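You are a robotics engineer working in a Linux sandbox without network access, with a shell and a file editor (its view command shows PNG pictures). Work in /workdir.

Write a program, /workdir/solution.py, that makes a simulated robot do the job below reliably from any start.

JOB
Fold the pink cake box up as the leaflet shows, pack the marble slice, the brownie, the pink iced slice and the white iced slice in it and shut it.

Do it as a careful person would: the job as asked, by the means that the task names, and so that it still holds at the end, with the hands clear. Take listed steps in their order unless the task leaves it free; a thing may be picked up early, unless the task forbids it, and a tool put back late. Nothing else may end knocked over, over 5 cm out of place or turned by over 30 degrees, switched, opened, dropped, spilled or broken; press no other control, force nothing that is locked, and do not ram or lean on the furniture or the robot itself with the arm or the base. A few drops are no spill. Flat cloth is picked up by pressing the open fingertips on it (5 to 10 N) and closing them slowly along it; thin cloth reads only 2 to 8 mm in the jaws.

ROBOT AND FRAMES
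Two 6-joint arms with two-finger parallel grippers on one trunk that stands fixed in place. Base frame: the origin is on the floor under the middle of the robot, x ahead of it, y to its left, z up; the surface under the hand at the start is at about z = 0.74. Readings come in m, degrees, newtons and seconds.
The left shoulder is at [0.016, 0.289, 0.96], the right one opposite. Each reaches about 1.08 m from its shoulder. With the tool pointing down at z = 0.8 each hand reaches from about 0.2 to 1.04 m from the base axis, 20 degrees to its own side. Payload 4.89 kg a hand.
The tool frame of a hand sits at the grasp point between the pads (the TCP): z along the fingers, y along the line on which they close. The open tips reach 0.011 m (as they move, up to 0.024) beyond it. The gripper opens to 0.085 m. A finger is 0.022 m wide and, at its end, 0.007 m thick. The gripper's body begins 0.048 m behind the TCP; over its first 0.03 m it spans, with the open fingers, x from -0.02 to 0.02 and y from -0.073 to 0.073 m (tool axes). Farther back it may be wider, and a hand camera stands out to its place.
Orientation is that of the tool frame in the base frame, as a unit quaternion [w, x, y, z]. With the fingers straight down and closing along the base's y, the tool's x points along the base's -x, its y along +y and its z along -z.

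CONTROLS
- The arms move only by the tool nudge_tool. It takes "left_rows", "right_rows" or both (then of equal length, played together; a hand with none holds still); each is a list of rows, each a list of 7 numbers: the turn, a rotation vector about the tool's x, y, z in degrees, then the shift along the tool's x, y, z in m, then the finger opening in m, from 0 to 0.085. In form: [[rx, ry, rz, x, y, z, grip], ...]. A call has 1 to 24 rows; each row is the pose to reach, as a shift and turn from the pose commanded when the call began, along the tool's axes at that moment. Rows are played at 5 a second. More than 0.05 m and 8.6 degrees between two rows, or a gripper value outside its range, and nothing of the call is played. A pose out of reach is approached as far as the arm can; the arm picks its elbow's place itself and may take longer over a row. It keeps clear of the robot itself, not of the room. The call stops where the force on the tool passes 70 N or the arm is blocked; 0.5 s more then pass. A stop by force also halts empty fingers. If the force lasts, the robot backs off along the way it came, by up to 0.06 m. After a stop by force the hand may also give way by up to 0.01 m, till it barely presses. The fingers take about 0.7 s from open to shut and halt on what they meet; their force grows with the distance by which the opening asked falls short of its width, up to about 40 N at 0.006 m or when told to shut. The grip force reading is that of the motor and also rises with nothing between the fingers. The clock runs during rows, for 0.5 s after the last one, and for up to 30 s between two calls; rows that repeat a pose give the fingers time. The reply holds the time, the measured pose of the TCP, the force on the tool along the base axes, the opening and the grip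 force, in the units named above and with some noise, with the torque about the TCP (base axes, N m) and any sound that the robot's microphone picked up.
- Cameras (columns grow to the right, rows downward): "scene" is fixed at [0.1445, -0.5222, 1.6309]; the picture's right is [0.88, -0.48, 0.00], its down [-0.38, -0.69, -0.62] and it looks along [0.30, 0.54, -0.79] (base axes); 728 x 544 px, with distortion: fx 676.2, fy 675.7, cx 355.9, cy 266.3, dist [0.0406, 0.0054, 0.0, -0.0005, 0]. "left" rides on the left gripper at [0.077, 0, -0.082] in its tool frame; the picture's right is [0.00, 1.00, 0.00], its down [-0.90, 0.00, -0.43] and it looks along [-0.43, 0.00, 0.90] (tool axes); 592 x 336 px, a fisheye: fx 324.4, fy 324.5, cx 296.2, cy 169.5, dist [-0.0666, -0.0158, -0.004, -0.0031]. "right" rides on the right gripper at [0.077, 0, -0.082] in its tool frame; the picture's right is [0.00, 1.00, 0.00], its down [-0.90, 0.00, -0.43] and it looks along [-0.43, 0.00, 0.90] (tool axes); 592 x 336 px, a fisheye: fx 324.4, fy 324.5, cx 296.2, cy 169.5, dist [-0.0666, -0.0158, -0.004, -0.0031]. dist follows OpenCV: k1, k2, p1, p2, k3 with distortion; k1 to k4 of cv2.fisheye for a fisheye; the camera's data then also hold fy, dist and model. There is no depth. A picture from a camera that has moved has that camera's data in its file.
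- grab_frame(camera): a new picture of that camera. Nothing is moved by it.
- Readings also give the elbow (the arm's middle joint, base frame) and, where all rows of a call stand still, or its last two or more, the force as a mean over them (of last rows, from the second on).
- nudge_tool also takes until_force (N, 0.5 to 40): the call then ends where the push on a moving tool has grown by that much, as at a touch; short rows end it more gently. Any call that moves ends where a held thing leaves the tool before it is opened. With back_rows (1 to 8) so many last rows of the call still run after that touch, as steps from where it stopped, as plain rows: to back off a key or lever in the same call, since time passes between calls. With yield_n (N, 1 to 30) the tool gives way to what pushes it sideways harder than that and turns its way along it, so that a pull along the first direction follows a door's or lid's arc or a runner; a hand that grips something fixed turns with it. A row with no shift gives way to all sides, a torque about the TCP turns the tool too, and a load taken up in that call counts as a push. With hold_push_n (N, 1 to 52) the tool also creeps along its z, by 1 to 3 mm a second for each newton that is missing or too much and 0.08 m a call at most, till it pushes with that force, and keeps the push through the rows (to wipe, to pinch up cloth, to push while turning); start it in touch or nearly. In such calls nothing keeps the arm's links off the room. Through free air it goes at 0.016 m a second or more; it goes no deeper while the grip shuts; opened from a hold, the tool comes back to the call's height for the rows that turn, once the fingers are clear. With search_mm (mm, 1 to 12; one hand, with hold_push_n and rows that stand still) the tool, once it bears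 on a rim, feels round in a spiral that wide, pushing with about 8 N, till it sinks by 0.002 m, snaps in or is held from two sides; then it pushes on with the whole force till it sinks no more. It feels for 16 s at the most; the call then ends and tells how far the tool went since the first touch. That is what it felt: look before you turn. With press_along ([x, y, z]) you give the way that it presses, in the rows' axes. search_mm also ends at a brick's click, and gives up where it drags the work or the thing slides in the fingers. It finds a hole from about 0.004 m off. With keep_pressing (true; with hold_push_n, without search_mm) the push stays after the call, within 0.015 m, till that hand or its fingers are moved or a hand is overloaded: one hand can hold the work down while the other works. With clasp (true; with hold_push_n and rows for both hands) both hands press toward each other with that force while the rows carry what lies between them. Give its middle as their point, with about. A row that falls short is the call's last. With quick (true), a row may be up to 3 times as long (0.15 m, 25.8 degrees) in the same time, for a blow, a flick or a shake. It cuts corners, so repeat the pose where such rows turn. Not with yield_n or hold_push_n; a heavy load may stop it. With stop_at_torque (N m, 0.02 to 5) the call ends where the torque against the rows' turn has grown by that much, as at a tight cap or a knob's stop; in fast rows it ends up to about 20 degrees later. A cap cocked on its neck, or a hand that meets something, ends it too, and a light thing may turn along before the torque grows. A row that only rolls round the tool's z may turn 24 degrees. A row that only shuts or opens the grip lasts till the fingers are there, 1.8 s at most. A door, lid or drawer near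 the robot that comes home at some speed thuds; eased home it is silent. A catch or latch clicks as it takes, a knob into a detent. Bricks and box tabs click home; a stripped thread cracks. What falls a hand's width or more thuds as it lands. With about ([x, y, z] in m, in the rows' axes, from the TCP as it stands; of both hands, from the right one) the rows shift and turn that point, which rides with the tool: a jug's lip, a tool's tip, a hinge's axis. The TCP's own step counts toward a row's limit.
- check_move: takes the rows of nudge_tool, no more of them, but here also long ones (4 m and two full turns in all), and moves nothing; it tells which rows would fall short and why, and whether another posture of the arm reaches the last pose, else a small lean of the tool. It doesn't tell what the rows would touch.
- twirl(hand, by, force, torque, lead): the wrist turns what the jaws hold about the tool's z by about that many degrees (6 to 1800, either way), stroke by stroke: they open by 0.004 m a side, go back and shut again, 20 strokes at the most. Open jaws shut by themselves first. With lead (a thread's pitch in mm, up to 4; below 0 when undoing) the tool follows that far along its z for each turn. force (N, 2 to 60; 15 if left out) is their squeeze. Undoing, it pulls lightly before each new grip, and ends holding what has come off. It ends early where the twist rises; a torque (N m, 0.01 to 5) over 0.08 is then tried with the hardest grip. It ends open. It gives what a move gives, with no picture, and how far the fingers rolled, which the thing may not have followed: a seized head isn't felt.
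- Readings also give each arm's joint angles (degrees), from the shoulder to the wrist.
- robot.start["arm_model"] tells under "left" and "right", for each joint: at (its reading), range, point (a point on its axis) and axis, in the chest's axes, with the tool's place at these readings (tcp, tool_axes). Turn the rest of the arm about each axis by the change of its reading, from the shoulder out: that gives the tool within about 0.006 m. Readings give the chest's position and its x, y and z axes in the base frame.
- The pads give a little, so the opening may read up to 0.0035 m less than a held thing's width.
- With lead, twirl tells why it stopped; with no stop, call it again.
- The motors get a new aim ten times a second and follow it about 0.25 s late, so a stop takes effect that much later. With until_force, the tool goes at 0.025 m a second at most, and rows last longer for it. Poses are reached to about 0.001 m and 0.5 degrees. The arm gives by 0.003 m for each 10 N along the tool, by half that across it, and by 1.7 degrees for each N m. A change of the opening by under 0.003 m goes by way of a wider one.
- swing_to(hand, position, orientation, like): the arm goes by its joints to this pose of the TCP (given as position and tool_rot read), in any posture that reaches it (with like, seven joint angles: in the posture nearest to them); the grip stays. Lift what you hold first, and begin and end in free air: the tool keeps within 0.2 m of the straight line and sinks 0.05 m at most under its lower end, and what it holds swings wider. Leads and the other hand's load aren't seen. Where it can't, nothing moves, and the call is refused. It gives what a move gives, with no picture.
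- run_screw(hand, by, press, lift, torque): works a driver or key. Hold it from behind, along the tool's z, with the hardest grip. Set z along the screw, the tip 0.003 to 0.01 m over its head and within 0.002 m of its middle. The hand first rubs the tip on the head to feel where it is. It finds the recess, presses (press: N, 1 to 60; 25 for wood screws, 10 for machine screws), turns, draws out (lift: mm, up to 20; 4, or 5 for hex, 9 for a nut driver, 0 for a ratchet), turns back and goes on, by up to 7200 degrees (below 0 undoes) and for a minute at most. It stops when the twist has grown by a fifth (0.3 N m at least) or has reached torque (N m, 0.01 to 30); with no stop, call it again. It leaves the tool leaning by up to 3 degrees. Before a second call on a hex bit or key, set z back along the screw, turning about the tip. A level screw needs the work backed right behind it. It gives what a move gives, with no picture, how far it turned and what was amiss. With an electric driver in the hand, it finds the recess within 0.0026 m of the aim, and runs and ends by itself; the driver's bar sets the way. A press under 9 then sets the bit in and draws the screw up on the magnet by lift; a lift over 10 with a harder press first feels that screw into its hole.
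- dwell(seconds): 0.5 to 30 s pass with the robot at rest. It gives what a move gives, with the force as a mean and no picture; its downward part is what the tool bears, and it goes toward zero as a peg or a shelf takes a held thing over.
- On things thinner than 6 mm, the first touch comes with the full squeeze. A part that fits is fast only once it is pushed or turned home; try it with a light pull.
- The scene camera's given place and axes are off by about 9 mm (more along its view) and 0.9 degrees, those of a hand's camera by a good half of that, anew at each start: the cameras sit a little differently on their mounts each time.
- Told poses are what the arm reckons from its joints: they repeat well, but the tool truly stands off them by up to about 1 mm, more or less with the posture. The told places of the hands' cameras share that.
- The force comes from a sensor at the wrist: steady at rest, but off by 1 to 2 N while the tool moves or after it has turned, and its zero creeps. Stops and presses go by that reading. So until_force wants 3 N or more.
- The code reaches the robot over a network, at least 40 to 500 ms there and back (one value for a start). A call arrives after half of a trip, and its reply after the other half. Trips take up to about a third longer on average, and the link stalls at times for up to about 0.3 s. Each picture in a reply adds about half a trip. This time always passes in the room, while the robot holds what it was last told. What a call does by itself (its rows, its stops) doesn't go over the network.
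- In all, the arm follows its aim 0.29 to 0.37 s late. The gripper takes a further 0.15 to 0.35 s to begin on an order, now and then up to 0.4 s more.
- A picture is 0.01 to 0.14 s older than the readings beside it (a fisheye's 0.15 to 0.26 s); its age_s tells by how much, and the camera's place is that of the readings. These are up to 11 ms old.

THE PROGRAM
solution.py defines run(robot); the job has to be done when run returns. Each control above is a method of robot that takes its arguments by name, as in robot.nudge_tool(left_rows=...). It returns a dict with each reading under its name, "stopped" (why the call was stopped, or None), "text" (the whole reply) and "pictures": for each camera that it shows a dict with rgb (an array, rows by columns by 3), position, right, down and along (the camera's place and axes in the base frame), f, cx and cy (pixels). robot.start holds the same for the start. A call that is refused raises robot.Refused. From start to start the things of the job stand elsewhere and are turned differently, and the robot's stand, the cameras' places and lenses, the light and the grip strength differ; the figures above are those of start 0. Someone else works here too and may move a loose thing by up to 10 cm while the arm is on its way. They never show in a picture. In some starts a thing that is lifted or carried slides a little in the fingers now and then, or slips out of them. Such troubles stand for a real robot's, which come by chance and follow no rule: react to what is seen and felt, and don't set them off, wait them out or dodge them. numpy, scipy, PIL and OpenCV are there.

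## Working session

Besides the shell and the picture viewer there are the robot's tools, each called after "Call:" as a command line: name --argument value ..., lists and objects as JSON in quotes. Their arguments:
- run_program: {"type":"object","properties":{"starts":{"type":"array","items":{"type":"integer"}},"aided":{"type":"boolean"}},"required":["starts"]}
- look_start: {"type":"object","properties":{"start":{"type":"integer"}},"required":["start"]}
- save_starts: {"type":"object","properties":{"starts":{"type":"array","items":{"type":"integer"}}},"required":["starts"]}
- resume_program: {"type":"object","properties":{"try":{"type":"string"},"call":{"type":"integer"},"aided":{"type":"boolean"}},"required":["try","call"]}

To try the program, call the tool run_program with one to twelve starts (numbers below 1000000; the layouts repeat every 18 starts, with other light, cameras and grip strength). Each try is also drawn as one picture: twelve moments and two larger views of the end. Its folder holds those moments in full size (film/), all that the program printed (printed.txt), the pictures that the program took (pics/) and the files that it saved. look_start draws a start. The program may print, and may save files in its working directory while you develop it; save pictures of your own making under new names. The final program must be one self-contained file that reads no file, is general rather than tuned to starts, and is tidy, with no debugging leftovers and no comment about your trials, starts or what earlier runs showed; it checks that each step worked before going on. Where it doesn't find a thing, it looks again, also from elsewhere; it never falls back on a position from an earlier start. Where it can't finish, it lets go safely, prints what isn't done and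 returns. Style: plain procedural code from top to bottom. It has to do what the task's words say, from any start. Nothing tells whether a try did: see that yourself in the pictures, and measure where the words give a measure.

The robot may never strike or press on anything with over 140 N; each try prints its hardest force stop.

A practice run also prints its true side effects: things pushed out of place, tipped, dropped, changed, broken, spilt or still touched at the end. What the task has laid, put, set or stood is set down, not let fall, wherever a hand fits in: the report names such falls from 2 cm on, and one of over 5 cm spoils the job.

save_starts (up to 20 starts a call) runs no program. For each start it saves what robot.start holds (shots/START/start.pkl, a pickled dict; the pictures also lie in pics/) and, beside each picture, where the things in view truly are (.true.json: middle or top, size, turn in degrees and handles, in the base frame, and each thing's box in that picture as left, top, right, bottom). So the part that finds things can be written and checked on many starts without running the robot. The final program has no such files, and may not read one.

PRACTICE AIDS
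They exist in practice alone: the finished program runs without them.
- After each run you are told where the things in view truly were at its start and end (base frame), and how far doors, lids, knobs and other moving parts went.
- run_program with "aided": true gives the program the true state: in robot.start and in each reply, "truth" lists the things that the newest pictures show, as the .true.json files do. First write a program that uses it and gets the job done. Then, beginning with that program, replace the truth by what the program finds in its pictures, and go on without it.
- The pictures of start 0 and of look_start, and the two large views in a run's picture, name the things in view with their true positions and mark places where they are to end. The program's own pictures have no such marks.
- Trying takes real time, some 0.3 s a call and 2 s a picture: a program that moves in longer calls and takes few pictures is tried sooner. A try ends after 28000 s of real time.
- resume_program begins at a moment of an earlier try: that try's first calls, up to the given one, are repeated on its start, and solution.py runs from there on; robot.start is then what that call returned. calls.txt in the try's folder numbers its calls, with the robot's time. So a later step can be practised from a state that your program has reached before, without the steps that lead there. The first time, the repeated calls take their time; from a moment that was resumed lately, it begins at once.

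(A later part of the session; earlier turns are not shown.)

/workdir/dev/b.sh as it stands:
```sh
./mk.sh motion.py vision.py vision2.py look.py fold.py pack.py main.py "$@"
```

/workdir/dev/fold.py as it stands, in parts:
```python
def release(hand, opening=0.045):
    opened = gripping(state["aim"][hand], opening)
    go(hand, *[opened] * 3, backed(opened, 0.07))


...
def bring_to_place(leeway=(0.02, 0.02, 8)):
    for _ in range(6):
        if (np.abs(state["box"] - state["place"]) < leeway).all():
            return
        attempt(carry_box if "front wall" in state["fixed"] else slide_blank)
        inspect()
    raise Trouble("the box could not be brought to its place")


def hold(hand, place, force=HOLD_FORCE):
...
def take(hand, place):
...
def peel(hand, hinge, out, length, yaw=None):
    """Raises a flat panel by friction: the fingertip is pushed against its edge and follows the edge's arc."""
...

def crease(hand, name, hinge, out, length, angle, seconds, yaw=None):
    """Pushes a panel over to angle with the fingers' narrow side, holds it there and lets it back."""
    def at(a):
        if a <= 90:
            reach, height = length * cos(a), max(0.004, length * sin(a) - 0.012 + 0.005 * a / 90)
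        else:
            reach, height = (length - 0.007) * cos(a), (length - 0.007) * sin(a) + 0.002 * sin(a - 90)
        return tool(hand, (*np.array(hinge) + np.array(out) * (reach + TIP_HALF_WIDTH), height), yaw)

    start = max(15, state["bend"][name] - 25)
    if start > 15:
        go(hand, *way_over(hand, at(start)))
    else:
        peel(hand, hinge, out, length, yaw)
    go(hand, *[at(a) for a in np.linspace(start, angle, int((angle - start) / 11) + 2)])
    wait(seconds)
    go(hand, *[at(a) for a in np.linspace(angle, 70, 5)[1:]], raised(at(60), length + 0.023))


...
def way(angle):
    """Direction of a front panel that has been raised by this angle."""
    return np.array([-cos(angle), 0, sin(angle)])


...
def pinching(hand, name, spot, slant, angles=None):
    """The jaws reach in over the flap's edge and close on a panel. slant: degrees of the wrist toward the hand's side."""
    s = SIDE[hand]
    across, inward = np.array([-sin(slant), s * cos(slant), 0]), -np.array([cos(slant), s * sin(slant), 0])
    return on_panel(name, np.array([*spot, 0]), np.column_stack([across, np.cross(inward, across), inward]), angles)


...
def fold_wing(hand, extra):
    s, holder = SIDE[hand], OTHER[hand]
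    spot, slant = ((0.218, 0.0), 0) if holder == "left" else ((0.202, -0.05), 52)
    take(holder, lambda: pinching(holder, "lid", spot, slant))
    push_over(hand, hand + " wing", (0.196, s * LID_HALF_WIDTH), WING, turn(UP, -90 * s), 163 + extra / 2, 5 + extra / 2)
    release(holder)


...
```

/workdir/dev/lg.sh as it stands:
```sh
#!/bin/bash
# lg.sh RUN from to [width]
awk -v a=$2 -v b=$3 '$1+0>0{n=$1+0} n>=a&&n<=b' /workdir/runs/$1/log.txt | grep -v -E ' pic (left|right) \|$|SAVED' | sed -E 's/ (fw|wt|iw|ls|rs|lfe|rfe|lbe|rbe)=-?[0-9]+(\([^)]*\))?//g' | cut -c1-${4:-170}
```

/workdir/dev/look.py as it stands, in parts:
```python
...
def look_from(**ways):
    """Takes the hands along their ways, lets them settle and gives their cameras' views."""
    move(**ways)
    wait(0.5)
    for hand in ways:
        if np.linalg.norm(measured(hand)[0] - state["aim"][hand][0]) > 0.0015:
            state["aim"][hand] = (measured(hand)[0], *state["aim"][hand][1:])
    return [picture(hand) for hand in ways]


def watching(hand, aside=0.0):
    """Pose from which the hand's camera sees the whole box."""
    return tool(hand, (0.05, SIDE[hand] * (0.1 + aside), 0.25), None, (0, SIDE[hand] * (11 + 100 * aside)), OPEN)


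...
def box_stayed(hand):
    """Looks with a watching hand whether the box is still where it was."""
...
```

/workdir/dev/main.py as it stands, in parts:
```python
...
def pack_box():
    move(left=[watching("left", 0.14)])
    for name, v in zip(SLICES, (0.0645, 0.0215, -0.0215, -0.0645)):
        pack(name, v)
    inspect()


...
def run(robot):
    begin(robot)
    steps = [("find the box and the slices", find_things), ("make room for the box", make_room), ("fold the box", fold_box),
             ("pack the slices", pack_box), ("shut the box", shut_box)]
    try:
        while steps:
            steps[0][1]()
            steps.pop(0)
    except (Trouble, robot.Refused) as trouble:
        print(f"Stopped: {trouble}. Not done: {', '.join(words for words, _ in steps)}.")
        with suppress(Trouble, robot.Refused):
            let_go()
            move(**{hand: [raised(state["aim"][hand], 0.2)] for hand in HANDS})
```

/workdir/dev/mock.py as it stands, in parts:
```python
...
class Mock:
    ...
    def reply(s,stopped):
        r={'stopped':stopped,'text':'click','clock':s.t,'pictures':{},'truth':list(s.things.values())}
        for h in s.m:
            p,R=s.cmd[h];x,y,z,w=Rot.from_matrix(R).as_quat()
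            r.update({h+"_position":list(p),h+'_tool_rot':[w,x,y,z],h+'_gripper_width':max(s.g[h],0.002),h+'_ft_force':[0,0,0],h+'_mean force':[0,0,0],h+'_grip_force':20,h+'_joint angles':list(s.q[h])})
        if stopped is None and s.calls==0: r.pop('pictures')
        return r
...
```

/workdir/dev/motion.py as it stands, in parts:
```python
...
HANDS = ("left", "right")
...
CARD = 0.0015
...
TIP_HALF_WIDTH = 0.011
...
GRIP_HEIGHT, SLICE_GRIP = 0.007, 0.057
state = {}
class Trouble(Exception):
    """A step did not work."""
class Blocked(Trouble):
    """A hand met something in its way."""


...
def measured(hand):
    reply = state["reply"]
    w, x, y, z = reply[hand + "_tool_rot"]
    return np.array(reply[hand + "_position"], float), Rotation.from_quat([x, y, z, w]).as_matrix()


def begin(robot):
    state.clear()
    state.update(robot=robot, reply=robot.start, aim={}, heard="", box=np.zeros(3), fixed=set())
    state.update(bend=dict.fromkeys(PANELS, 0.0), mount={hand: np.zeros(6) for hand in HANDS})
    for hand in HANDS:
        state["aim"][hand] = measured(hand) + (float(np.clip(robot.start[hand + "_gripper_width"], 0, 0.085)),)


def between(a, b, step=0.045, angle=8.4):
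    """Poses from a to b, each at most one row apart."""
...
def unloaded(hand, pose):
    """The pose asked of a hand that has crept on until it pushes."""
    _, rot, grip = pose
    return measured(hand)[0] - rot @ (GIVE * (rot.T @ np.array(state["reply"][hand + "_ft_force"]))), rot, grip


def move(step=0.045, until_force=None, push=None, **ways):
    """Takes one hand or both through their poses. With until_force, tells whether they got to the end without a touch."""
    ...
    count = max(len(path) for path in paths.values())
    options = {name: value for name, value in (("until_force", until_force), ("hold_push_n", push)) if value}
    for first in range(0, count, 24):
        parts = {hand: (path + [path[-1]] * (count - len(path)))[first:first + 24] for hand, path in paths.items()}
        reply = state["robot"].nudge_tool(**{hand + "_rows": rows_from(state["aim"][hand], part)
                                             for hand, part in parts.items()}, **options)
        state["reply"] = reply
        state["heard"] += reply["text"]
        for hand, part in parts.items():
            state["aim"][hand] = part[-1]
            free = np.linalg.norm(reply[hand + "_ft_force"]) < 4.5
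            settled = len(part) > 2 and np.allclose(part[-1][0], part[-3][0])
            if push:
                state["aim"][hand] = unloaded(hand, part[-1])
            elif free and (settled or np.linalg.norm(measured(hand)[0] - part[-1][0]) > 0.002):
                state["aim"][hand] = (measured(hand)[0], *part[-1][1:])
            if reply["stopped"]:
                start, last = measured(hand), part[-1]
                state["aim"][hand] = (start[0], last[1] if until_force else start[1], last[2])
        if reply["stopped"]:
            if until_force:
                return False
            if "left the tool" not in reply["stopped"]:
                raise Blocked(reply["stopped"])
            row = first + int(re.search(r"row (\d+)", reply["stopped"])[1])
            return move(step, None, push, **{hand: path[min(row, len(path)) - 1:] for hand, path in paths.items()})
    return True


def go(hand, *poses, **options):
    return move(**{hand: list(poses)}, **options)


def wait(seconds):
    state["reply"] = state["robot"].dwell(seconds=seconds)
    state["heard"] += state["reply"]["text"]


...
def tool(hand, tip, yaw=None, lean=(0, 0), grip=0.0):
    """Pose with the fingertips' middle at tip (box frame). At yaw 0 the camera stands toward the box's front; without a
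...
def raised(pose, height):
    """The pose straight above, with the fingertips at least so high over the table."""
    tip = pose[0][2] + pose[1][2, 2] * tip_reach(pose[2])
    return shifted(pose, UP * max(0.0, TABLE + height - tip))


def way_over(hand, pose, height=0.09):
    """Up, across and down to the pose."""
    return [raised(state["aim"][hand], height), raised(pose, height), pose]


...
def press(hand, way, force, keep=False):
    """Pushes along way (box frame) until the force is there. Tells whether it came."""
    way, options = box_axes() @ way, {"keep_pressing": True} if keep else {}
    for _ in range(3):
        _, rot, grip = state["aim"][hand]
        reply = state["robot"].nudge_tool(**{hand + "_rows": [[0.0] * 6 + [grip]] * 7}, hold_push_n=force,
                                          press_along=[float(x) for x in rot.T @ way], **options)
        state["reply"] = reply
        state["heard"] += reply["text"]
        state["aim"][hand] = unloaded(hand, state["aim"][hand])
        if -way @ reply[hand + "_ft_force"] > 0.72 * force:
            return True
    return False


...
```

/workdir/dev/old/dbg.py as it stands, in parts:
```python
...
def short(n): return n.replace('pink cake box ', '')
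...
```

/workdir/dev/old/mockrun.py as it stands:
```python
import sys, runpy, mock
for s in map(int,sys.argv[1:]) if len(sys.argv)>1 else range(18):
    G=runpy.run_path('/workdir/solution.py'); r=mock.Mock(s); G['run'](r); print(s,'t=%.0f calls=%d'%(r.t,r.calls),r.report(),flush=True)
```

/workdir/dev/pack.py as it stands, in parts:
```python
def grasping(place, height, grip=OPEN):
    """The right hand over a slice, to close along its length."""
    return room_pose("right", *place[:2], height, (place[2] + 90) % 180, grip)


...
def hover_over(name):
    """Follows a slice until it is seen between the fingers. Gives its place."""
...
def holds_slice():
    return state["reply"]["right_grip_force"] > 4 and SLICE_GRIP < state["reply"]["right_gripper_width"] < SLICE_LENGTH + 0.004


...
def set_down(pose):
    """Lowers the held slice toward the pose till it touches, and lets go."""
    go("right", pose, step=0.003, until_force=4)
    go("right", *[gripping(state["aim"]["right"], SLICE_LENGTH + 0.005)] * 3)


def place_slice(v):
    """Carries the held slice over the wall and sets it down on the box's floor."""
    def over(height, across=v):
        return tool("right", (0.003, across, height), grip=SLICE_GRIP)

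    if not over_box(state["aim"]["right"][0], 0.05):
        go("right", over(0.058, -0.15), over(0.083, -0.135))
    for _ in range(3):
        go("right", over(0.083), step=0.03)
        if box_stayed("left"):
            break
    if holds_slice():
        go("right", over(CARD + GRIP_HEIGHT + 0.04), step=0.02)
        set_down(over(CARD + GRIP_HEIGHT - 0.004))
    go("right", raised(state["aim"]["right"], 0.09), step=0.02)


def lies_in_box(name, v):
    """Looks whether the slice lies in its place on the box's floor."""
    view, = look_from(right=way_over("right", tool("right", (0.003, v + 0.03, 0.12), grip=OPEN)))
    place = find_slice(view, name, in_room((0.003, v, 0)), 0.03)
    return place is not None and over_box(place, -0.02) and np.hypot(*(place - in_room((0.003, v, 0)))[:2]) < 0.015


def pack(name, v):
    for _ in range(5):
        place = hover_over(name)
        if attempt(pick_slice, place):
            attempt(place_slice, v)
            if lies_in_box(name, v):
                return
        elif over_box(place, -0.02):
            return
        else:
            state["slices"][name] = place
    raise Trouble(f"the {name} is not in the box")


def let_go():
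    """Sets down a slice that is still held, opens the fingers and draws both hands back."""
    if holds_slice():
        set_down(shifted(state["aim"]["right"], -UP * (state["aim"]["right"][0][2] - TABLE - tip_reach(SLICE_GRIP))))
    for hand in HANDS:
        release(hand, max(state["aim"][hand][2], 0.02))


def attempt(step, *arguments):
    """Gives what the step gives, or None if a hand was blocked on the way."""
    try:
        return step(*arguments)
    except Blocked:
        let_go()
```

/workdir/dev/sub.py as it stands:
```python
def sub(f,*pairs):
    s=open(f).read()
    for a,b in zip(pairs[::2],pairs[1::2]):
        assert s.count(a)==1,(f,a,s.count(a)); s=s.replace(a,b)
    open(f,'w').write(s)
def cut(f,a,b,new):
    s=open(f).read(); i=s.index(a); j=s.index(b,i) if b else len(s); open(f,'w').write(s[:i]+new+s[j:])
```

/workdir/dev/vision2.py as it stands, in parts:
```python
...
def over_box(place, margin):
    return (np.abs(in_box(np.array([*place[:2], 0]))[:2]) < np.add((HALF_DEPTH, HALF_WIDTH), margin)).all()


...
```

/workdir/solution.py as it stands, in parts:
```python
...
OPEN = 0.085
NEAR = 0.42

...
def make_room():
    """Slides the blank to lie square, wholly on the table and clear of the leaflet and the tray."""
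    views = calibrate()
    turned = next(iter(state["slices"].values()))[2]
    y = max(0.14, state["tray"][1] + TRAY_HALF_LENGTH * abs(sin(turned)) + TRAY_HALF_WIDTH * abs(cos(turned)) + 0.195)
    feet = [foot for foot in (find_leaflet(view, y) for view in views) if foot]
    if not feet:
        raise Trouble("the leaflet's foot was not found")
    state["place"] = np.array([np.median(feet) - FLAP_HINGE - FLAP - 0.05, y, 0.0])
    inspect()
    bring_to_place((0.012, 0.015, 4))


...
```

```bash
cd /workdir/runs/056_start30; ls | head -30; sed -n 245,260p calls.txt | cut -c1-200; ls pics | sed -n 1,200p | tr '\n' ' '; cd /workdir/dev; ./lg.sh 056_start30 282 340 200
```

```text
calls.txt
film
film.png
log.txt
pics
printed.txt
solution.py
state_031.pkl
state_040.pkl
state_049.pkl
state_067.pkl
state_085.pkl
state_101.pkl
state_117.pkl
state_156.pkl
state_165.pkl
state_181.pkl
state_193.pkl
state_205.pkl
state_219.pkl
state_314.pkl
state_335.pkl
245 438.0 s dwell
246 438.1 s grab_frame
247 439.9 s nudge_tool
248 441.8 s nudge_tool
249 443.9 s nudge_tool
250 446.1 s nudge_tool
251 447.0 s nudge_tool
252 448.9 s nudge_tool
253 449.9 s dwell
254 450.0 s grab_frame
255 451.7 s nudge_tool
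256 453.5 s nudge_tool
257 455.0 s nudge_tool
258 456.5 s nudge_tool
259 458.3 s nudge_tool
260 460.2 s nudge_tool
000_left.json 000_left.png 000_right.json 000_right.png 000_scene.json 000_scene.png 003_left.json 003_left.png 004_right.json 004_right.png 008_right.json 008_right.png 012_left.json 012_left.png 013_right.json 013_right.png 017_left.json 017_left.png 018_right.json 018_right.png 021_left.json 021_left.png 022_right.json 022_right.png 026_left.json 026_left.png 027_right.json 027_right.png 030_left.json 030_left.png 031_right.json 031_right.png 035_left.json 035_left.png 036_right.json 036_right.png 038_left.json 038_left.png 046_left.json 046_left.png 047_right.json 047_right.png 050_left.json 050_left.png 057_left.json 057_left.png 058_right.json 058_right.png 061_left.json 061_left.png 064_left.json 064_left.png 080_left.json 080_left.png 081_right.json 081_right.png 083_right.json 083_right.png 087_right.json 087_right.png 102_left.json 102_left.png 103_right.json 103_right.png 106_left.json 106_left.png 109_left.json 109_left.png 122_left.json 122_left.png 123_right.json 123_right.png 125_right.json 125_right.png 129_right.json 129_right.png 141_left.json 141_left.png 142_right.json 142_right.png 144_right.json 144_right.png 147_right.json 147_right.png 185_left.json 185_left.png 186_right.json 186_right.png 188_left.json 188_left.png 195_left.json 195_left.png 196_right.json 196_right.png 198_left.json 198_left.png 213_left.json 213_left.png 214_right.json 214_right.png 216_left.json 216_left.png 227_left.json 227_left.png 228_right.json 228_right.png 230_right.json 230_right.png 240_left.json 240_left.png 241_right.json 241_right.png 243_left.json 243_left.png 255_left.json 255_left.png 256_right.json 256_right.png 261_right.json 261_right.png 268_left.json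 268_left.png 276_right.json 276_right.png 279_right.json 279_right.png 282_right.json 282_right.png 285_right.json 285_right.png 294_right.json 294_right.png 301_left.json 301_left.png 309_right.json 309_right.png 312_right.json 312_right.png 320_right.json 320_right.png 328_left.json 328_left.png 335_right.json 335_right.png 338_right.json 338_right.png 346_left.json 346_left.png 353_right.json 353_right.png 356_left.json 356_left.png 357_right.json 357_right.png 359_left.json 359_left.png 362_left.json 362_left.png 378_left.json 378_left.png 379_right.json 379_right.png 282 pack/pick_slice t493 R[-41.4,-310.3,12.2] g59.9/7N HELD[2,-1,15] | pis=[-40,-312,16]/5/t0
283 pack/pick_slice t494 R[-41.6,-310.5,58.2] g59.9/7N HELD[1,-1,15] | pis=[-40,-312,62]/5/t0
284 pack/place_slice t496 R[3.1,-134.5,83.2] g59.9/8N HELD[2,-1,15] | pis=[4,-136,87]/-0/t0
285 pack/place_slice t497 R[2.5,-21.4,82.8] g59.9/8N HELD[1,-1,15] | pis=[4,-22,87]/-0/t0
   MATCH 1 True [242,241] [0.4194,0.1406,-0.3025] true at [0.6,-1.6] 
287 pack/place_slice t499 R[2.9,-20.8,48.6] g59.9/7N HELD[2,-1,15] | pis=[4,-22,52]/-0/t0
288 place_slice/set_down t502 STOP(row 15 : the force on the tool changed by as much ) R[3.2,-20.5,9.3] g59.9/7N HELD[1,0,14] | pis=[4,-21,14]/-0/t0
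289 place_slice/set_down t504 R[2.5,-21.0,10.8] g65.5 | pis=[4,-22,13]/-0/t0
290 pack/place_slice t506 R[2.6,-21.2,90.5] g65.5 |
291 pack/lies_in_box t507 R[3.4,8.1,119.9] g85.1 |
292 pack/lies_in_box t508 |
   SLICE pink iced slice 0.03 [0.421,0.119,0.0] err [-0.6,0.9,1.0]
294 pack/hover_over t511 R[-37.6,-392.5,74.5] g85.1 |
295 pack/hover_over t512 |
   SLICE white iced slice 0.04 [0.377,-0.252,0.0] err [-0.4,3.8,2.0]
297 pack/pick_slice t514 R[-37.4,-393.7,40.3] g80.3 |
298 pack/pick_slice t516 R[-36.7,-393.4,11.9] g80.3 |
299 pack/pick_slice t518 R[-36.8,-393.2,11.9] g60.3/7N HELD[4,0,16] | wis=[-36,-397,15]/-0/t0
300 pack/pick_slice t520 R[-37.5,-393.7,58.4] g60.3/7N HELD[3,0,15] | wis=[-37,-397,62]/-0/t0
301 pack/place_slice t522 R[2.2,-135.1,84.1] g60.3/7N HELD[3,-1,15] | wis=[3,-138,88]/-0/t0
302 pack/place_slice t523 R[2.3,-64.4,83.9] g60.3/7N HELD[3,-1,15] | wis=[3,-67,88]/-0/t0
   MATCH 1 True [243,243] [0.4193,0.1406,-0.3573] true at [0.7,-1.6] 
304 pack/place_slice t524 R[2.2,-64.7,49.2] g60.3/7N HELD[4,-1,15] | wis=[3,-68,53]/-0/t0
305 place_slice/set_down t528 STOP(row 15 : the force on the tool changed by as much ) R[2.9,-64.3,9.2] g60.3/7N HELD[3,0,15] | wis=[3,-67,13]/-0/t0
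306 place_slice/set_down t530 R[2.8,-64.3,10.4] g64.8 |
307 pack/place_slice t531 R[1.8,-64.9,89.8] g64.8 |
308 pack/lies_in_box t533 R[2.6,-35.2,119.9] g85.1 |
309 pack/lies_in_box t534 |
   SLICE white iced slice 0.03 [0.422,0.075,0.0] err [0.9,1.9,1.0]
311 inspect t536 L[49.4,100.4,249.9] g85.1 R[49.9,-100.5,250.7] g85.1 |
312 inspect t537 |
   MATCH 2 True [584,584] [0.4185,0.1404,-0.5876] true at [1.5,-1.4] bw=38(38) flap=69(69) lw=94(93) rw=97(95)
315 shut_lid/hold t541 R[-70.6,-45.1,90.4] g0.0 |
   MATCH 1 True [289,289] [0.4186,0.1405,-0.6237] true at [1.4,-1.5] 
317 shut_lid/hold t542 R[-70.8,-45.2,56.0] g0.0 |
318 hold/press_down t545 R[-69.5,-45.1,50.6] g0.0 Fr[-1,-3,20] |
   MATCH 1 True [272,273] [0.419,0.1407,-0.7515] true at [1.0,-1.7] 
320 shut_box/shut_lid t549 L[232.4,29.6,64.8] g0.0 Fr[-1,-2,20] |
321 shut_box/shut_lid t551 L[75.2,30.1,163.3] g0.0 Fr[-1,-3,20] | brownie=[4,21,14]/3/t0 ms=[5,65,14]/-0/t0 lid=5 wis=[4,-67,13]/-0/t0
322 shut_box/shut_lid t554 L[-12.1,30.2,117.2] g0.0 Fl[0,3,1] Fr[-1,-3,20] | brownie=[4,21,13]/3/t0 ms=[5,65,13]/-0/t0 lid=50
323 shut_box/shut_lid t557 L[-15.4,30.3,119.4] g0.0 Fr[-1,-2,20] |
324 shut_box/shut_lid t558 L[-27.4,30.4,128.5] g47.7 Fr[-1,-2,20] | brownie=[4,22,13]/3/t0 lid=51
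325 shut_box/shut_lid t560 L[-20.8,29.8,105.7] g48.1 Fr[0,-2,19] | box=[2,0,1]/-0/t0 lid=55 flap=88
326 shut_box/shut_lid t561 L[-19.7,29.9,81.5] g48.1 Fr[0,-2,19] | lid=69 flap=111 rw=94
327 shut_box/shut_lid t562 L[-23.8,30.2,67.0] g48.5 Fr[0,-2,19] | ms=[6,65,13]/-0/t0 lid=77
328 shut_box/shut_lid t564 L[-34.8,30.1,81.4] g60.3 Fr[-1,-1,19] | lid=75 flap=98
329 shut_box/shut_lid t566 L[-39.7,30.4,59.4] g60.3 Fl[0,0,3] Fr[-1,-2,20] | lid=92 flap=88
330 shut_box/shut_lid t570 Fr[-1,-2,19] | lid=93 wis=[4,-66,13]/-0/t0
331 shut_box/shut_lid t571 L[-40.6,30.3,119.7] g60.3 Fr[0,-2,19] | lid=92
332 shut_box/inspect t575 L[50.4,99.9,249.6] g85.1 R[48.4,-101.6,245.5] g84.7 | bw=88 wis=[4,-67,13]/-0/t0
333 shut_box/inspect t576 |
   MATCH 2 True [612,553] [0.4191,0.1408,-0.4096] true at [0.9,-0.8] bw=86(88) lid=93(92) flap=87(88) lw=93(93) rw=96(94)
```

```bash
cd /workdir/dev; python3 - <<'P'
from sub import *
sub('fold.py','''    spot, slant = ((0.218, 0.0), 0) if holder == "left" else ((0.202, -0.05), 52)
    take(holder, lambda: pinching(holder, "lid", spot, slant))
''','''    take(holder, lambda: pinching(holder, "lid", (0.221, -s * 0.045), 49))
''')
P
./b.sh dbg.py; (E=35 python3 mockrun.py 0 1 2 3 4 5 6 7 8 > /tmp/m1.txt 2>&1 &  E=35 python3 mockrun.py 9 10 11 12 13 14 15 16 17 > /tmp/m2.txt 2>&1; wait); cut -c1-600 /tmp/m1.txt /tmp/m2.txt
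```

```text
0 t=526 calls=227 [0.42 0.14 0.  ]  
1 t=514 calls=221 [0.43  0.157 0.   ]  
2 t=526 calls=227 [0.42 0.14 0.  ]  
3 t=529 calls=227 [0.42  0.153 0.   ] [make_room/calibrate: elbow 22 (right)]  
4 t=511 calls=221 [0.417 0.173 0.   ]  
5 t=510 calls=221 [0.426 0.183 0.   ]  
6 t=513 calls=221 [0.418 0.153 0.   ]  
7 t=527 calls=227 [0.42 0.14 0.  ]  
8 t=518 calls=221 [0.433 0.14  0.   ]  
9 t=528 calls=227 [0.42 0.23 0.  ]  
10 t=528 calls=227 [0.42  0.212 0.   ]  
11 t=512 calls=221 [0.434 0.181 0.   ]  
12 t=525 calls=227 [0.42 0.14 0.  ]  
13 t=527 calls=227 [0.42  0.178 0.   ]  
14 t=530 calls=227 [0.42 0.14 0.  ]  
15 t=528 calls=227 [0.42  0.187 0.   ]  
16 t=514 calls=221 [0.417 0.14  0.   ]  
17 t=527 calls=227 [0.42  0.169 0.   ]  
```

```bash
cd /workdir/dev; cp ../solution.py /tmp/keep.py; sed -i 's/^NEAR = 0.42/NEAR = 0.445/; s/y = max(0.14, state\["tray"\]\[1\]/y = 0.02 + max(0.14, state["tray"][1]/' ../solution.py; (E=35 python3 mockrun.py 0 1 3 5 9  > /tmp/m1.txt 2>&1 &  E=35 python3 mockrun.py 10 11 13 15 > /tmp/m2.txt 2>&1; wait); cut -c1-600 /tmp/m1.txt /tmp/m2.txt; cp /tmp/keep.py ../solution.py
```

```text
0 t=526 calls=227 [0.445 0.16  0.   ]  
1 t=514 calls=221 [0.43  0.177 0.   ]  
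3 t=529 calls=227 [0.445 0.173 0.   ] [make_room/calibrate: elbow 22 (right)]  
5 t=512 calls=221 [0.426 0.203 0.   ] [raise_front/peel: arms 7 (upper/body)]  
9 t=528 calls=227 [0.445 0.25  0.   ]  
10 t=528 calls=227 [0.445 0.232 0.   ]  
11 t=512 calls=221 [0.434 0.201 0.   ] [raise_front/peel: arms 11 (upper/body)]  
13 t=527 calls=227 [0.445 0.198 0.   ]  
15 t=528 calls=227 [0.445 0.207 0.   ]  
```

```bash
cd /workdir/dev; ./lg.sh 056_start29 174 190 300; ./lg.sh 056_start34 192 204 300; ./lg.sh 056_start31 208 250 260
```

```text
   MATCH 2 True [538,537] [0.4318,0.1782,-1.6321] true at [1.3,-2.2] bw=38(39) lw=91(92)
175 take/pinch t322 L[239.6,2.1,220.2] g44.9 |
   MATCH 1 True [265,265] [0.4323,0.1771,-1.5145] true at [0.7,-1.1] 
177 take/pinch t326 L[188.5,-0.7,92.5] g0.0 | box=[-65,-4,13]/-0/t10 bw=35 lid=-1
178 pinch/release t328 L[245.1,-0.2,138.0] g45.6 | box=[-67,-4,1]/-0/t0 bw=33
179 take/inspect t332 L[46.9,100.6,246.1] g85.2 R[50.1,-100.7,250.0] g84.8 |
180 take/inspect t333 |
   MATCH 2 True [123,559] [0.3644,0.1781,-1.6767] true at [0.6,-2.1] bw=32(33) lw=91(92)
183 carry_box/pinch t336 R[-62.6,-30.2,94.1] g44.9 |
   MATCH 1 True [289,289] [0.3645,0.1785,-1.7327] true at [0.5,-2.5] 
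185 carry_box/pinch t339 R[-62.2,-29.7,22.1] g6.5/26N |
186 bring_to_place/carry_box t341 R[-62.7,-30.2,22.1] g6.5/27N | box=[0,-2,1]/0/t0
187 carry_box/release t344 R[-62.9,-30.4,94.1] g45.6 |
188 bring_to_place/inspect t346 L[49.6,100.0,248.9] g85.2 R[49.6,-100.4,250.4] g85.2 |
189 bring_to_place/inspect t347 |
   MATCH 2 True [555,555] [0.4237,0.1394,1.1546] true at [0.3,0.6] bw=37(38) lw=94(94)
193 take/pinch t340 L[240.0,2.2,220.0] g44.8 |
   MATCH 1 True [261,261] [0.4237,0.1392,1.1418] true at [0.3,0.8] 
195 take/pinch t343 L[189.3,-0.4,92.3] g0.0 | box=[-65,0,12]/-0/t10 bw=35 lid=-1
196 pinch/release t346 L[245.4,-0.7,137.3] g45.5 | box=[-66,0,1]/-0/t0 bw=33
197 take/inspect t348 L[47.1,100.4,246.5] g85.1 R[50.3,-99.8,249.7] g84.7 Fr[-3,1,0] |
198 take/inspect t350 Fr[-3,2,0] |
   MATCH 2 True [162,594] [0.358,0.1373,1.0585] true at [-0.0,0.7] bw=32(33) lw=94(94)
201 carry_box/pinch t353 R[-61.4,-30.3,93.1] g44.8 |
   MATCH 1 True [307,306] [0.3576,0.1377,1.1423] true at [0.4,0.3] 
203 carry_box/pinch t356 R[-61.2,-30.2,20.8] g6.3/22N | box=[1,2,1]/-0/t0
204 bring_to_place/carry_box t358 R[-61.5,-30.3,22.3] g6.3/22N | box=[1,1,3]/0/t0
   MATCH 2 True [597,597] [0.4182,0.1892,-0.0705] true at [-0.2,-1.2] bw=37(38) flap=69(69) lw=94(93) rw=98(96)
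209  t424 L[48.8,240.5,250.9] g85.1 |
210 pack/hover_over t427 R[64.1,-359.7,74.5] g84.7 |
211 pack/hover_over t428 |
   SLICE marble slice 0.04 [0.476,-0.18,80.0] err [0.6,0.4,2.0]
213 pack/hover_over t430 R[58.4,-368.3,74.5] g84.7 |
214 pack/hover_over t431 |
   SLICE marble slice 0.04 [0.475,-0.179,79.5] err [0.4,0.6,1.5]
216 pack/pick_slice t433 R[57.9,-368.5,39.4] g80.1 |
217 pack/pick_slice t435 R[57.9,-368.5,10.5] g80.1 |
218 pack/pick_slice t437 R[57.7,-368.5,10.9] g60.5/12N HELD[0,0,13] | ms=[58,-368,16]/79/t0
219 pack/pick_slice t439 R[57.4,-368.6,59.0] g60.5/11N HELD[0,0,14] | ms=[57,-368,64]/79/t0
220 pack/place_slice t442 R[3.3,-135.3,84.6] g60.1/11N HELD[0,0,19] | ms=[3,-135,84]/0/t0
221 pack/place_slice t444 R[2.6,64.6,84.4] g60.1/11N HELD[1,1,19] | ms=[2,64,84]/0/t0
222 place_slice/box_stayed pic left | ms=[3,64,84]/0/t0
   MATCH 1 True [214,214] [0.4188,0.1891,0.0666] true at [-0.8,-1.1] 
223 pack/place_slice t446 R[2.9,64.4,49.7] g60.1/11N HELD[1,0,18] | ms=[3,64,50]/0/t0
224 place_slice/set_down t449 STOP(row 14 : the force on the tool changed by as much ) R[3.0,64.2,13.3] g60.1/11N HELD[0,0,19] | ms=[3,64,13]/0/t0
225 place_slice/set_down t451 R[3.0,64.2,14.6] g65.1 |
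226 pack/place_slice t452 R[3.1,63.7,89.8] g65.1 |
227 pack/lies_in_box t454 R[2.9,94.2,120.1] g85.1 |
228 pack/lies_in_box t455 |
   SLICE marble slice 0.03 [0.421,0.254,0.0] err [-0.1,0.8,0.0]
230 pack/hover_over t459 R[146.9,-380.1,75.0] g85.1 |
231 pack/hover_over t460 |
   SLICE brownie 0.04 [0.558,-0.198,78.0] err [-0.5,-0.5,0.0]
233 pack/pick_slice t462 R[140.0,-386.7,40.2] g80.3 |
234 pack/pick_slice t464 R[140.0,-386.5,11.0] g80.3 |
235 pack/pick_slice t466 R[139.8,-386.4,11.9] g60.1/12N HELD[0,0,15] | brownie=[140,-386,16]/78/t0
236 pack/pick_slice t468 R[139.8,-386.4,58.7] g60.1/12N HELD[0,0,14] | brownie=[140,-386,63]/78/t0
237 pack/place_slice t471 R[3.3,-135.1,83.6] g60.1/11N HELD[0,0,14] | brownie=[3,-135,88]/0/t0
238 pack/place_slice t473 R[2.6,21.3,83.6] g60.1/11N HELD[0,1,14] | brownie=[2,21,88]/0/t0
239 place_slice/box_stayed pic left | brownie=[3,21,88]/0/t0
   MATCH 1 True [248,249] [0.4186,0.1894,0.0262] true at [-0.6,-1.4] 
240 pack/place_slice t474 R[3.0,21.6,49.2] g60.1/12N HELD[1,0,15] | brownie=[3,21,53]/0/t0
241 place_slice/set_down t478 STOP(row 15 : the force on the tool changed by as much ) R[3.1,21.7,9.3] g60.1/11N HELD[0,0,15] | brownie=[3,22,13]/0/t0
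242 place_slice/set_down t480 R[3.1,21.6,10.7] g65.6 | brownie=[3,21,13]/0/t0
243 pack/place_slice t482 R[2.9,21.4,90.4] g65.6 |
244 pack/lies_in_box t484 R[2.8,51.3,120.1] g85.1 |
245 pack/lies_in_box t485 |
   SLICE brownie 0.03 [0.421,0.215,0.0] err [0.2,4.7,0.0]
247 pack/hover_over t489 R[168.5,-279.2,75.4] g85.1 | brownie=[73,-76,13]/-16/t0 ms=[85,-35,13]/-16/t0 box=[64,-97,1]/-16/t0 bw=22 lid=-2 rw=74
248 pack/hover_over t490 |
   SLICE pink iced slice 0.04 [0.578,-0.099,78.5] err [0.4,0.5,0.5]
250 pack/hover_over t492 R[160.7,-287.3,75.3] g85.1 | brownie=[73,-80,13]/-18/t0 ms=[87,-39,13]/-19/t0 box=[63,-100,1]/-19/t0 bw=23 rw=73
```

```bash
cd /workdir/dev; grep -n brownie ../runs/056_start30/log.txt | head -12 | cut -c1-330
```

```text
1:1 find_things/find_blank t3 L[500.5,239.7,299.5] g85.1 R[450.2,-260.2,279.8] g85.1 | brownie=[479,-175,15]/-2/t0 cft=[428,-215,5]/-2/t0 ms=[477,-259,15]/-2/t0 box=[431,223,1]/-17/t0 pis=[379,-172,15]/-2/t0 wis=[377,-256,15]/-2/t0
10:   SLICE brownie 0.22 [0.479,-0.172,-1.5] err [0.1,3.4,0.5]
290:238 pack/hover_over t430 R[62.6,-312.2,75.4] g85.1 | brownie=[32,-375,15]/-12/t0
293:   SLICE brownie 0.04 None err 
297:   SLICE brownie 0.14 [0.448,-0.234,168.0] err [1.4,0.8,1.0]
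301:   SLICE brownie 0.04 [0.447,-0.234,-15.5] err [0.3,1.3,-2.5]
304:249 pack/pick_slice t444 R[34.0,-373.3,12.1] g60.7/10N HELD[3,-1,16] | brownie=[34,-376,15]/-13/t0
305:250 pack/pick_slice t446 STOP(row 4 : the held thing left the tool; the commande) R[33.6,-373.4,57.6] g57.7 | brownie=[32,-374,15]/-13/t0
310:   SLICE brownie 0.04 [0.447,-0.232,-17.0] err [0.2,2.2,-3.0]
313:257 pack/pick_slice t455 R[32.5,-372.2,12.0] g61.1/9N HELD[2,-1,16] | brownie=[33,-374,15]/-13/t0
314:258 pack/pick_slice t456 R[32.4,-372.3,58.6] g61.1/10N HELD[2,0,15] | brownie=[32,-374,62]/-13/t0
315:259 pack/place_slice t458 R[2.4,-135.0,83.0] g61.1/10N HELD[1,0,14] | brownie=[3,-136,87]/3/t0
```

```bash
cd /workdir/dev; python3 - <<'P'
from sub import *
sub('motion.py','''        for hand, part in parts.items():
            state["aim"][hand] = part[-1]
            free = np.linalg.norm(reply[hand + "_ft_force"]) < 4.5
            settled = len(part) > 2 and np.allclose(part[-1][0], part[-3][0])
            if push:
                state["aim"][hand] = unloaded(hand, part[-1])
            elif free and (settled or np.linalg.norm(measured(hand)[0] - part[-1][0]) > 0.002):
                state["aim"][hand] = (measured(hand)[0], *part[-1][1:])
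            if reply["stopped"]:
                start, last = measured(hand), part[-1]
                state["aim"][hand] = (start[0], last[1] if until_force else start[1], last[2])
        if reply["stopped"]:
            if until_force:
                return False
            if "left the tool" not in reply["stopped"]:
                raise Blocked(reply["stopped"])
            row = first + int(re.search(r"row (\\d+)", reply["stopped"])[1])
            return move(step, None, push, **{hand: path[min(row, len(path)) - 1:] for hand, path in paths.items()})
    return True
''','''        short = {hand: np.linalg.norm(measured(hand)[0] - part[-1][0]) for hand, part in parts.items()}
        stopped = reply["stopped"] or (not push and max(short.values()) > 0.02 and "a pose is out of reach")
        for hand, part in parts.items():
            (place, rot), last = measured(hand), part[-1]
            free = np.linalg.norm(reply[hand + "_ft_force"]) < 4.5
            settled = len(part) > 2 and np.allclose(last[0], part[-3][0])
            if stopped:
                state["aim"][hand] = (place, last[1] if until_force else rot, last[2])
            elif push:
                state["aim"][hand] = unloaded(hand, last)
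            else:
                state["aim"][hand] = (place, *last[1:]) if free and (settled or short[hand] > 0.002) else last
        if stopped:
            if until_force:
                return False
            if "left the tool" not in stopped:
                raise Blocked(stopped)
            row = first + int(re.search(r"row (\\d+)", stopped)[1])
            return move(step, None, push, **{hand: path[min(row, len(path)) - 1:] for hand, path in paths.items()})
    return True
''','''    """A hand met something in its way."""''','''    """A hand met something in its way, or did not reach."""''')
sub('look.py','''    move(**ways)
    wait(0.5)
''','''    with suppress(Blocked):
        move(**ways)
    wait(0.5)
''')
sub('pack.py','''        for _ in range(3):
            view, = look_from(right=way_over("right", grasping(place, height), height))
''','''        for clearance in (0.19, height, height):
            view, = look_from(right=way_over("right", grasping(place, height), clearance))
''')
cut('pack.py','def place_slice','def lies_in_box','''def place_slice(v):
    """Carries the slice over the wall while the left hand watches the box. Tells whether it was set down on the floor."""
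    def over(height, across=v):
        return tool("right", (0.003, across, height), grip=SLICE_GRIP)

    for aside in (0.14, 0.2, 0.17, 0.14):
        if box_stayed("left"):
            if not over_box(state["aim"]["right"][0], 0.05):
                go("right", over(0.058, -0.15), over(0.083, -0.135))
            go("right", over(0.083), step=0.03)
            if box_stayed("left"):
                break
        look_from(left=[watching("left", aside)])
    else:
        raise Trouble("the box is out of sight")
    if holds_slice():
        go("right", over(CARD + GRIP_HEIGHT + 0.04), step=0.02)
    held = holds_slice()
    if held:
        set_down(over(CARD + GRIP_HEIGHT - 0.004))
    go("right", raised(state["aim"]["right"], 0.09), step=0.02)
    return held


''')
sub('pack.py','''    for _ in range(5):
        place = hover_over(name)
        if attempt(pick_slice, place):
            attempt(place_slice, v)
            if lies_in_box(name, v):
                return
''','''    for _ in range(6):
        bring_to_place()
        go("left", watching("left", 0.14))
        place = hover_over(name)
        if attempt(pick_slice, place):
            if attempt(place_slice, v) and lies_in_box(name, v):
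                return
''')
sub('main.py','''    move(left=[watching("left", 0.14)])
''','','''    for hand in HANDS:
        release(hand, max(state["aim"][hand][2], 0.02))
''','''    for hand in HANDS:
        with suppress(Blocked):
            release(hand, max(state["aim"][hand][2], 0.02))
            go(hand, raised(state["aim"][hand], 0.2))
''','''            let_go()
            move(**{hand: [raised(state["aim"][hand], 0.2)] for hand in HANDS})
''','''            let_go()
''')
sub('fold.py','def crease(hand, name, hinge, out, length, angle, seconds, yaw=None):','def crease(hand, name, hinge, out, length, angle, seconds):',
'(reach + TIP_HALF_WIDTH), height), yaw)','(reach + TIP_HALF_WIDTH), height))','peel(hand, hinge, out, length, yaw)\n    go','peel(hand, hinge, out, length)\n    go')
P
./b.sh dbg.py; python3 mockrun.py 0 9
```

```text
0 t=533 calls=231 [0.42 0.14 0.  ]  
9 t=535 calls=231 [0.42 0.23 0.  ]  Traceback (most recent call last):
  File "<stdin>", line 92, in <module>
  File "/workdir/dev/sub.py", line 4, in sub
    assert s.count(a)==1,(f,a,s.count(a)); s=s.replace(a,b)
           ^^^^^^^^^^^^^
AssertionError: ('main.py', '    for hand in HANDS:\n        release(hand, max(state["aim"][hand][2], 0.02))\n', 0)
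```

```bash
cd /workdir/dev; grep -n "def let_go" *.py; grep -n 'watching("left", 0.14)' main.py pack.py; python3 - <<'P'
from sub import *
import re
f=[n for n in ('pack.py','main.py') if 'def let_go' in open(n).read()][0]
sub(f,'''    for hand in HANDS:
        release(hand, max(state["aim"][hand][2], 0.02))
''','''    for hand in HANDS:
        with suppress(Blocked):
            release(hand, max(state["aim"][hand][2], 0.02))
            go(hand, raised(state["aim"][hand], 0.2))
''')
s=open('main.py').read()
s=s.replace('''    move(left=[watching("left", 0.14)])
''','').replace('''            move(**{hand: [raised(state["aim"][hand], 0.2)] for hand in HANDS})
''','')
open('main.py','w').write(s)
sub('fold.py','def crease(hand, name, hinge, out, length, angle, seconds, yaw=None):','def crease(hand, name, hinge, out, length, angle, seconds):',
'(reach + TIP_HALF_WIDTH), height), yaw)','(reach + TIP_HALF_WIDTH), height))','peel(hand, hinge, out, length, yaw)\n    go','peel(hand, hinge, out, length)\n    go')
P
./b.sh dbg.py; python3 mockrun.py 0 9; tail -22 main.py
```

```text
pack.py:100:def let_go():
main.py:75:    move(left=[watching("left", 0.14)])
pack.py:88:        go("left", watching("left", 0.14))
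0 t=531 calls=230 [0.42 0.14 0.  ]  
9 t=534 calls=230 [0.42 0.23 0.  ]  

def shut_box():
    for _ in range(3):
        attempt(shut_lid)
        inspect({"back wall": 88, "lid": 92, "flap": 87})
        if state["bend"]["back wall"] + state["bend"]["lid"] > 174 and state["bend"]["back wall"] > 82:
            return
    raise Trouble("the lid did not stay shut")


def run(robot):
    begin(robot)
    steps = [("find the box and the slices", find_things), ("make room for the box", make_room), ("fold the box", fold_box),
             ("pack the slices", pack_box), ("shut the box", shut_box)]
    try:
        while steps:
            steps[0][1]()
            steps.pop(0)
    except (Trouble, robot.Refused) as trouble:
        print(f"Stopped: {trouble}. Not done: {', '.join(words for words, _ in steps)}.")
        with suppress(Trouble, robot.Refused):
            let_go()
```

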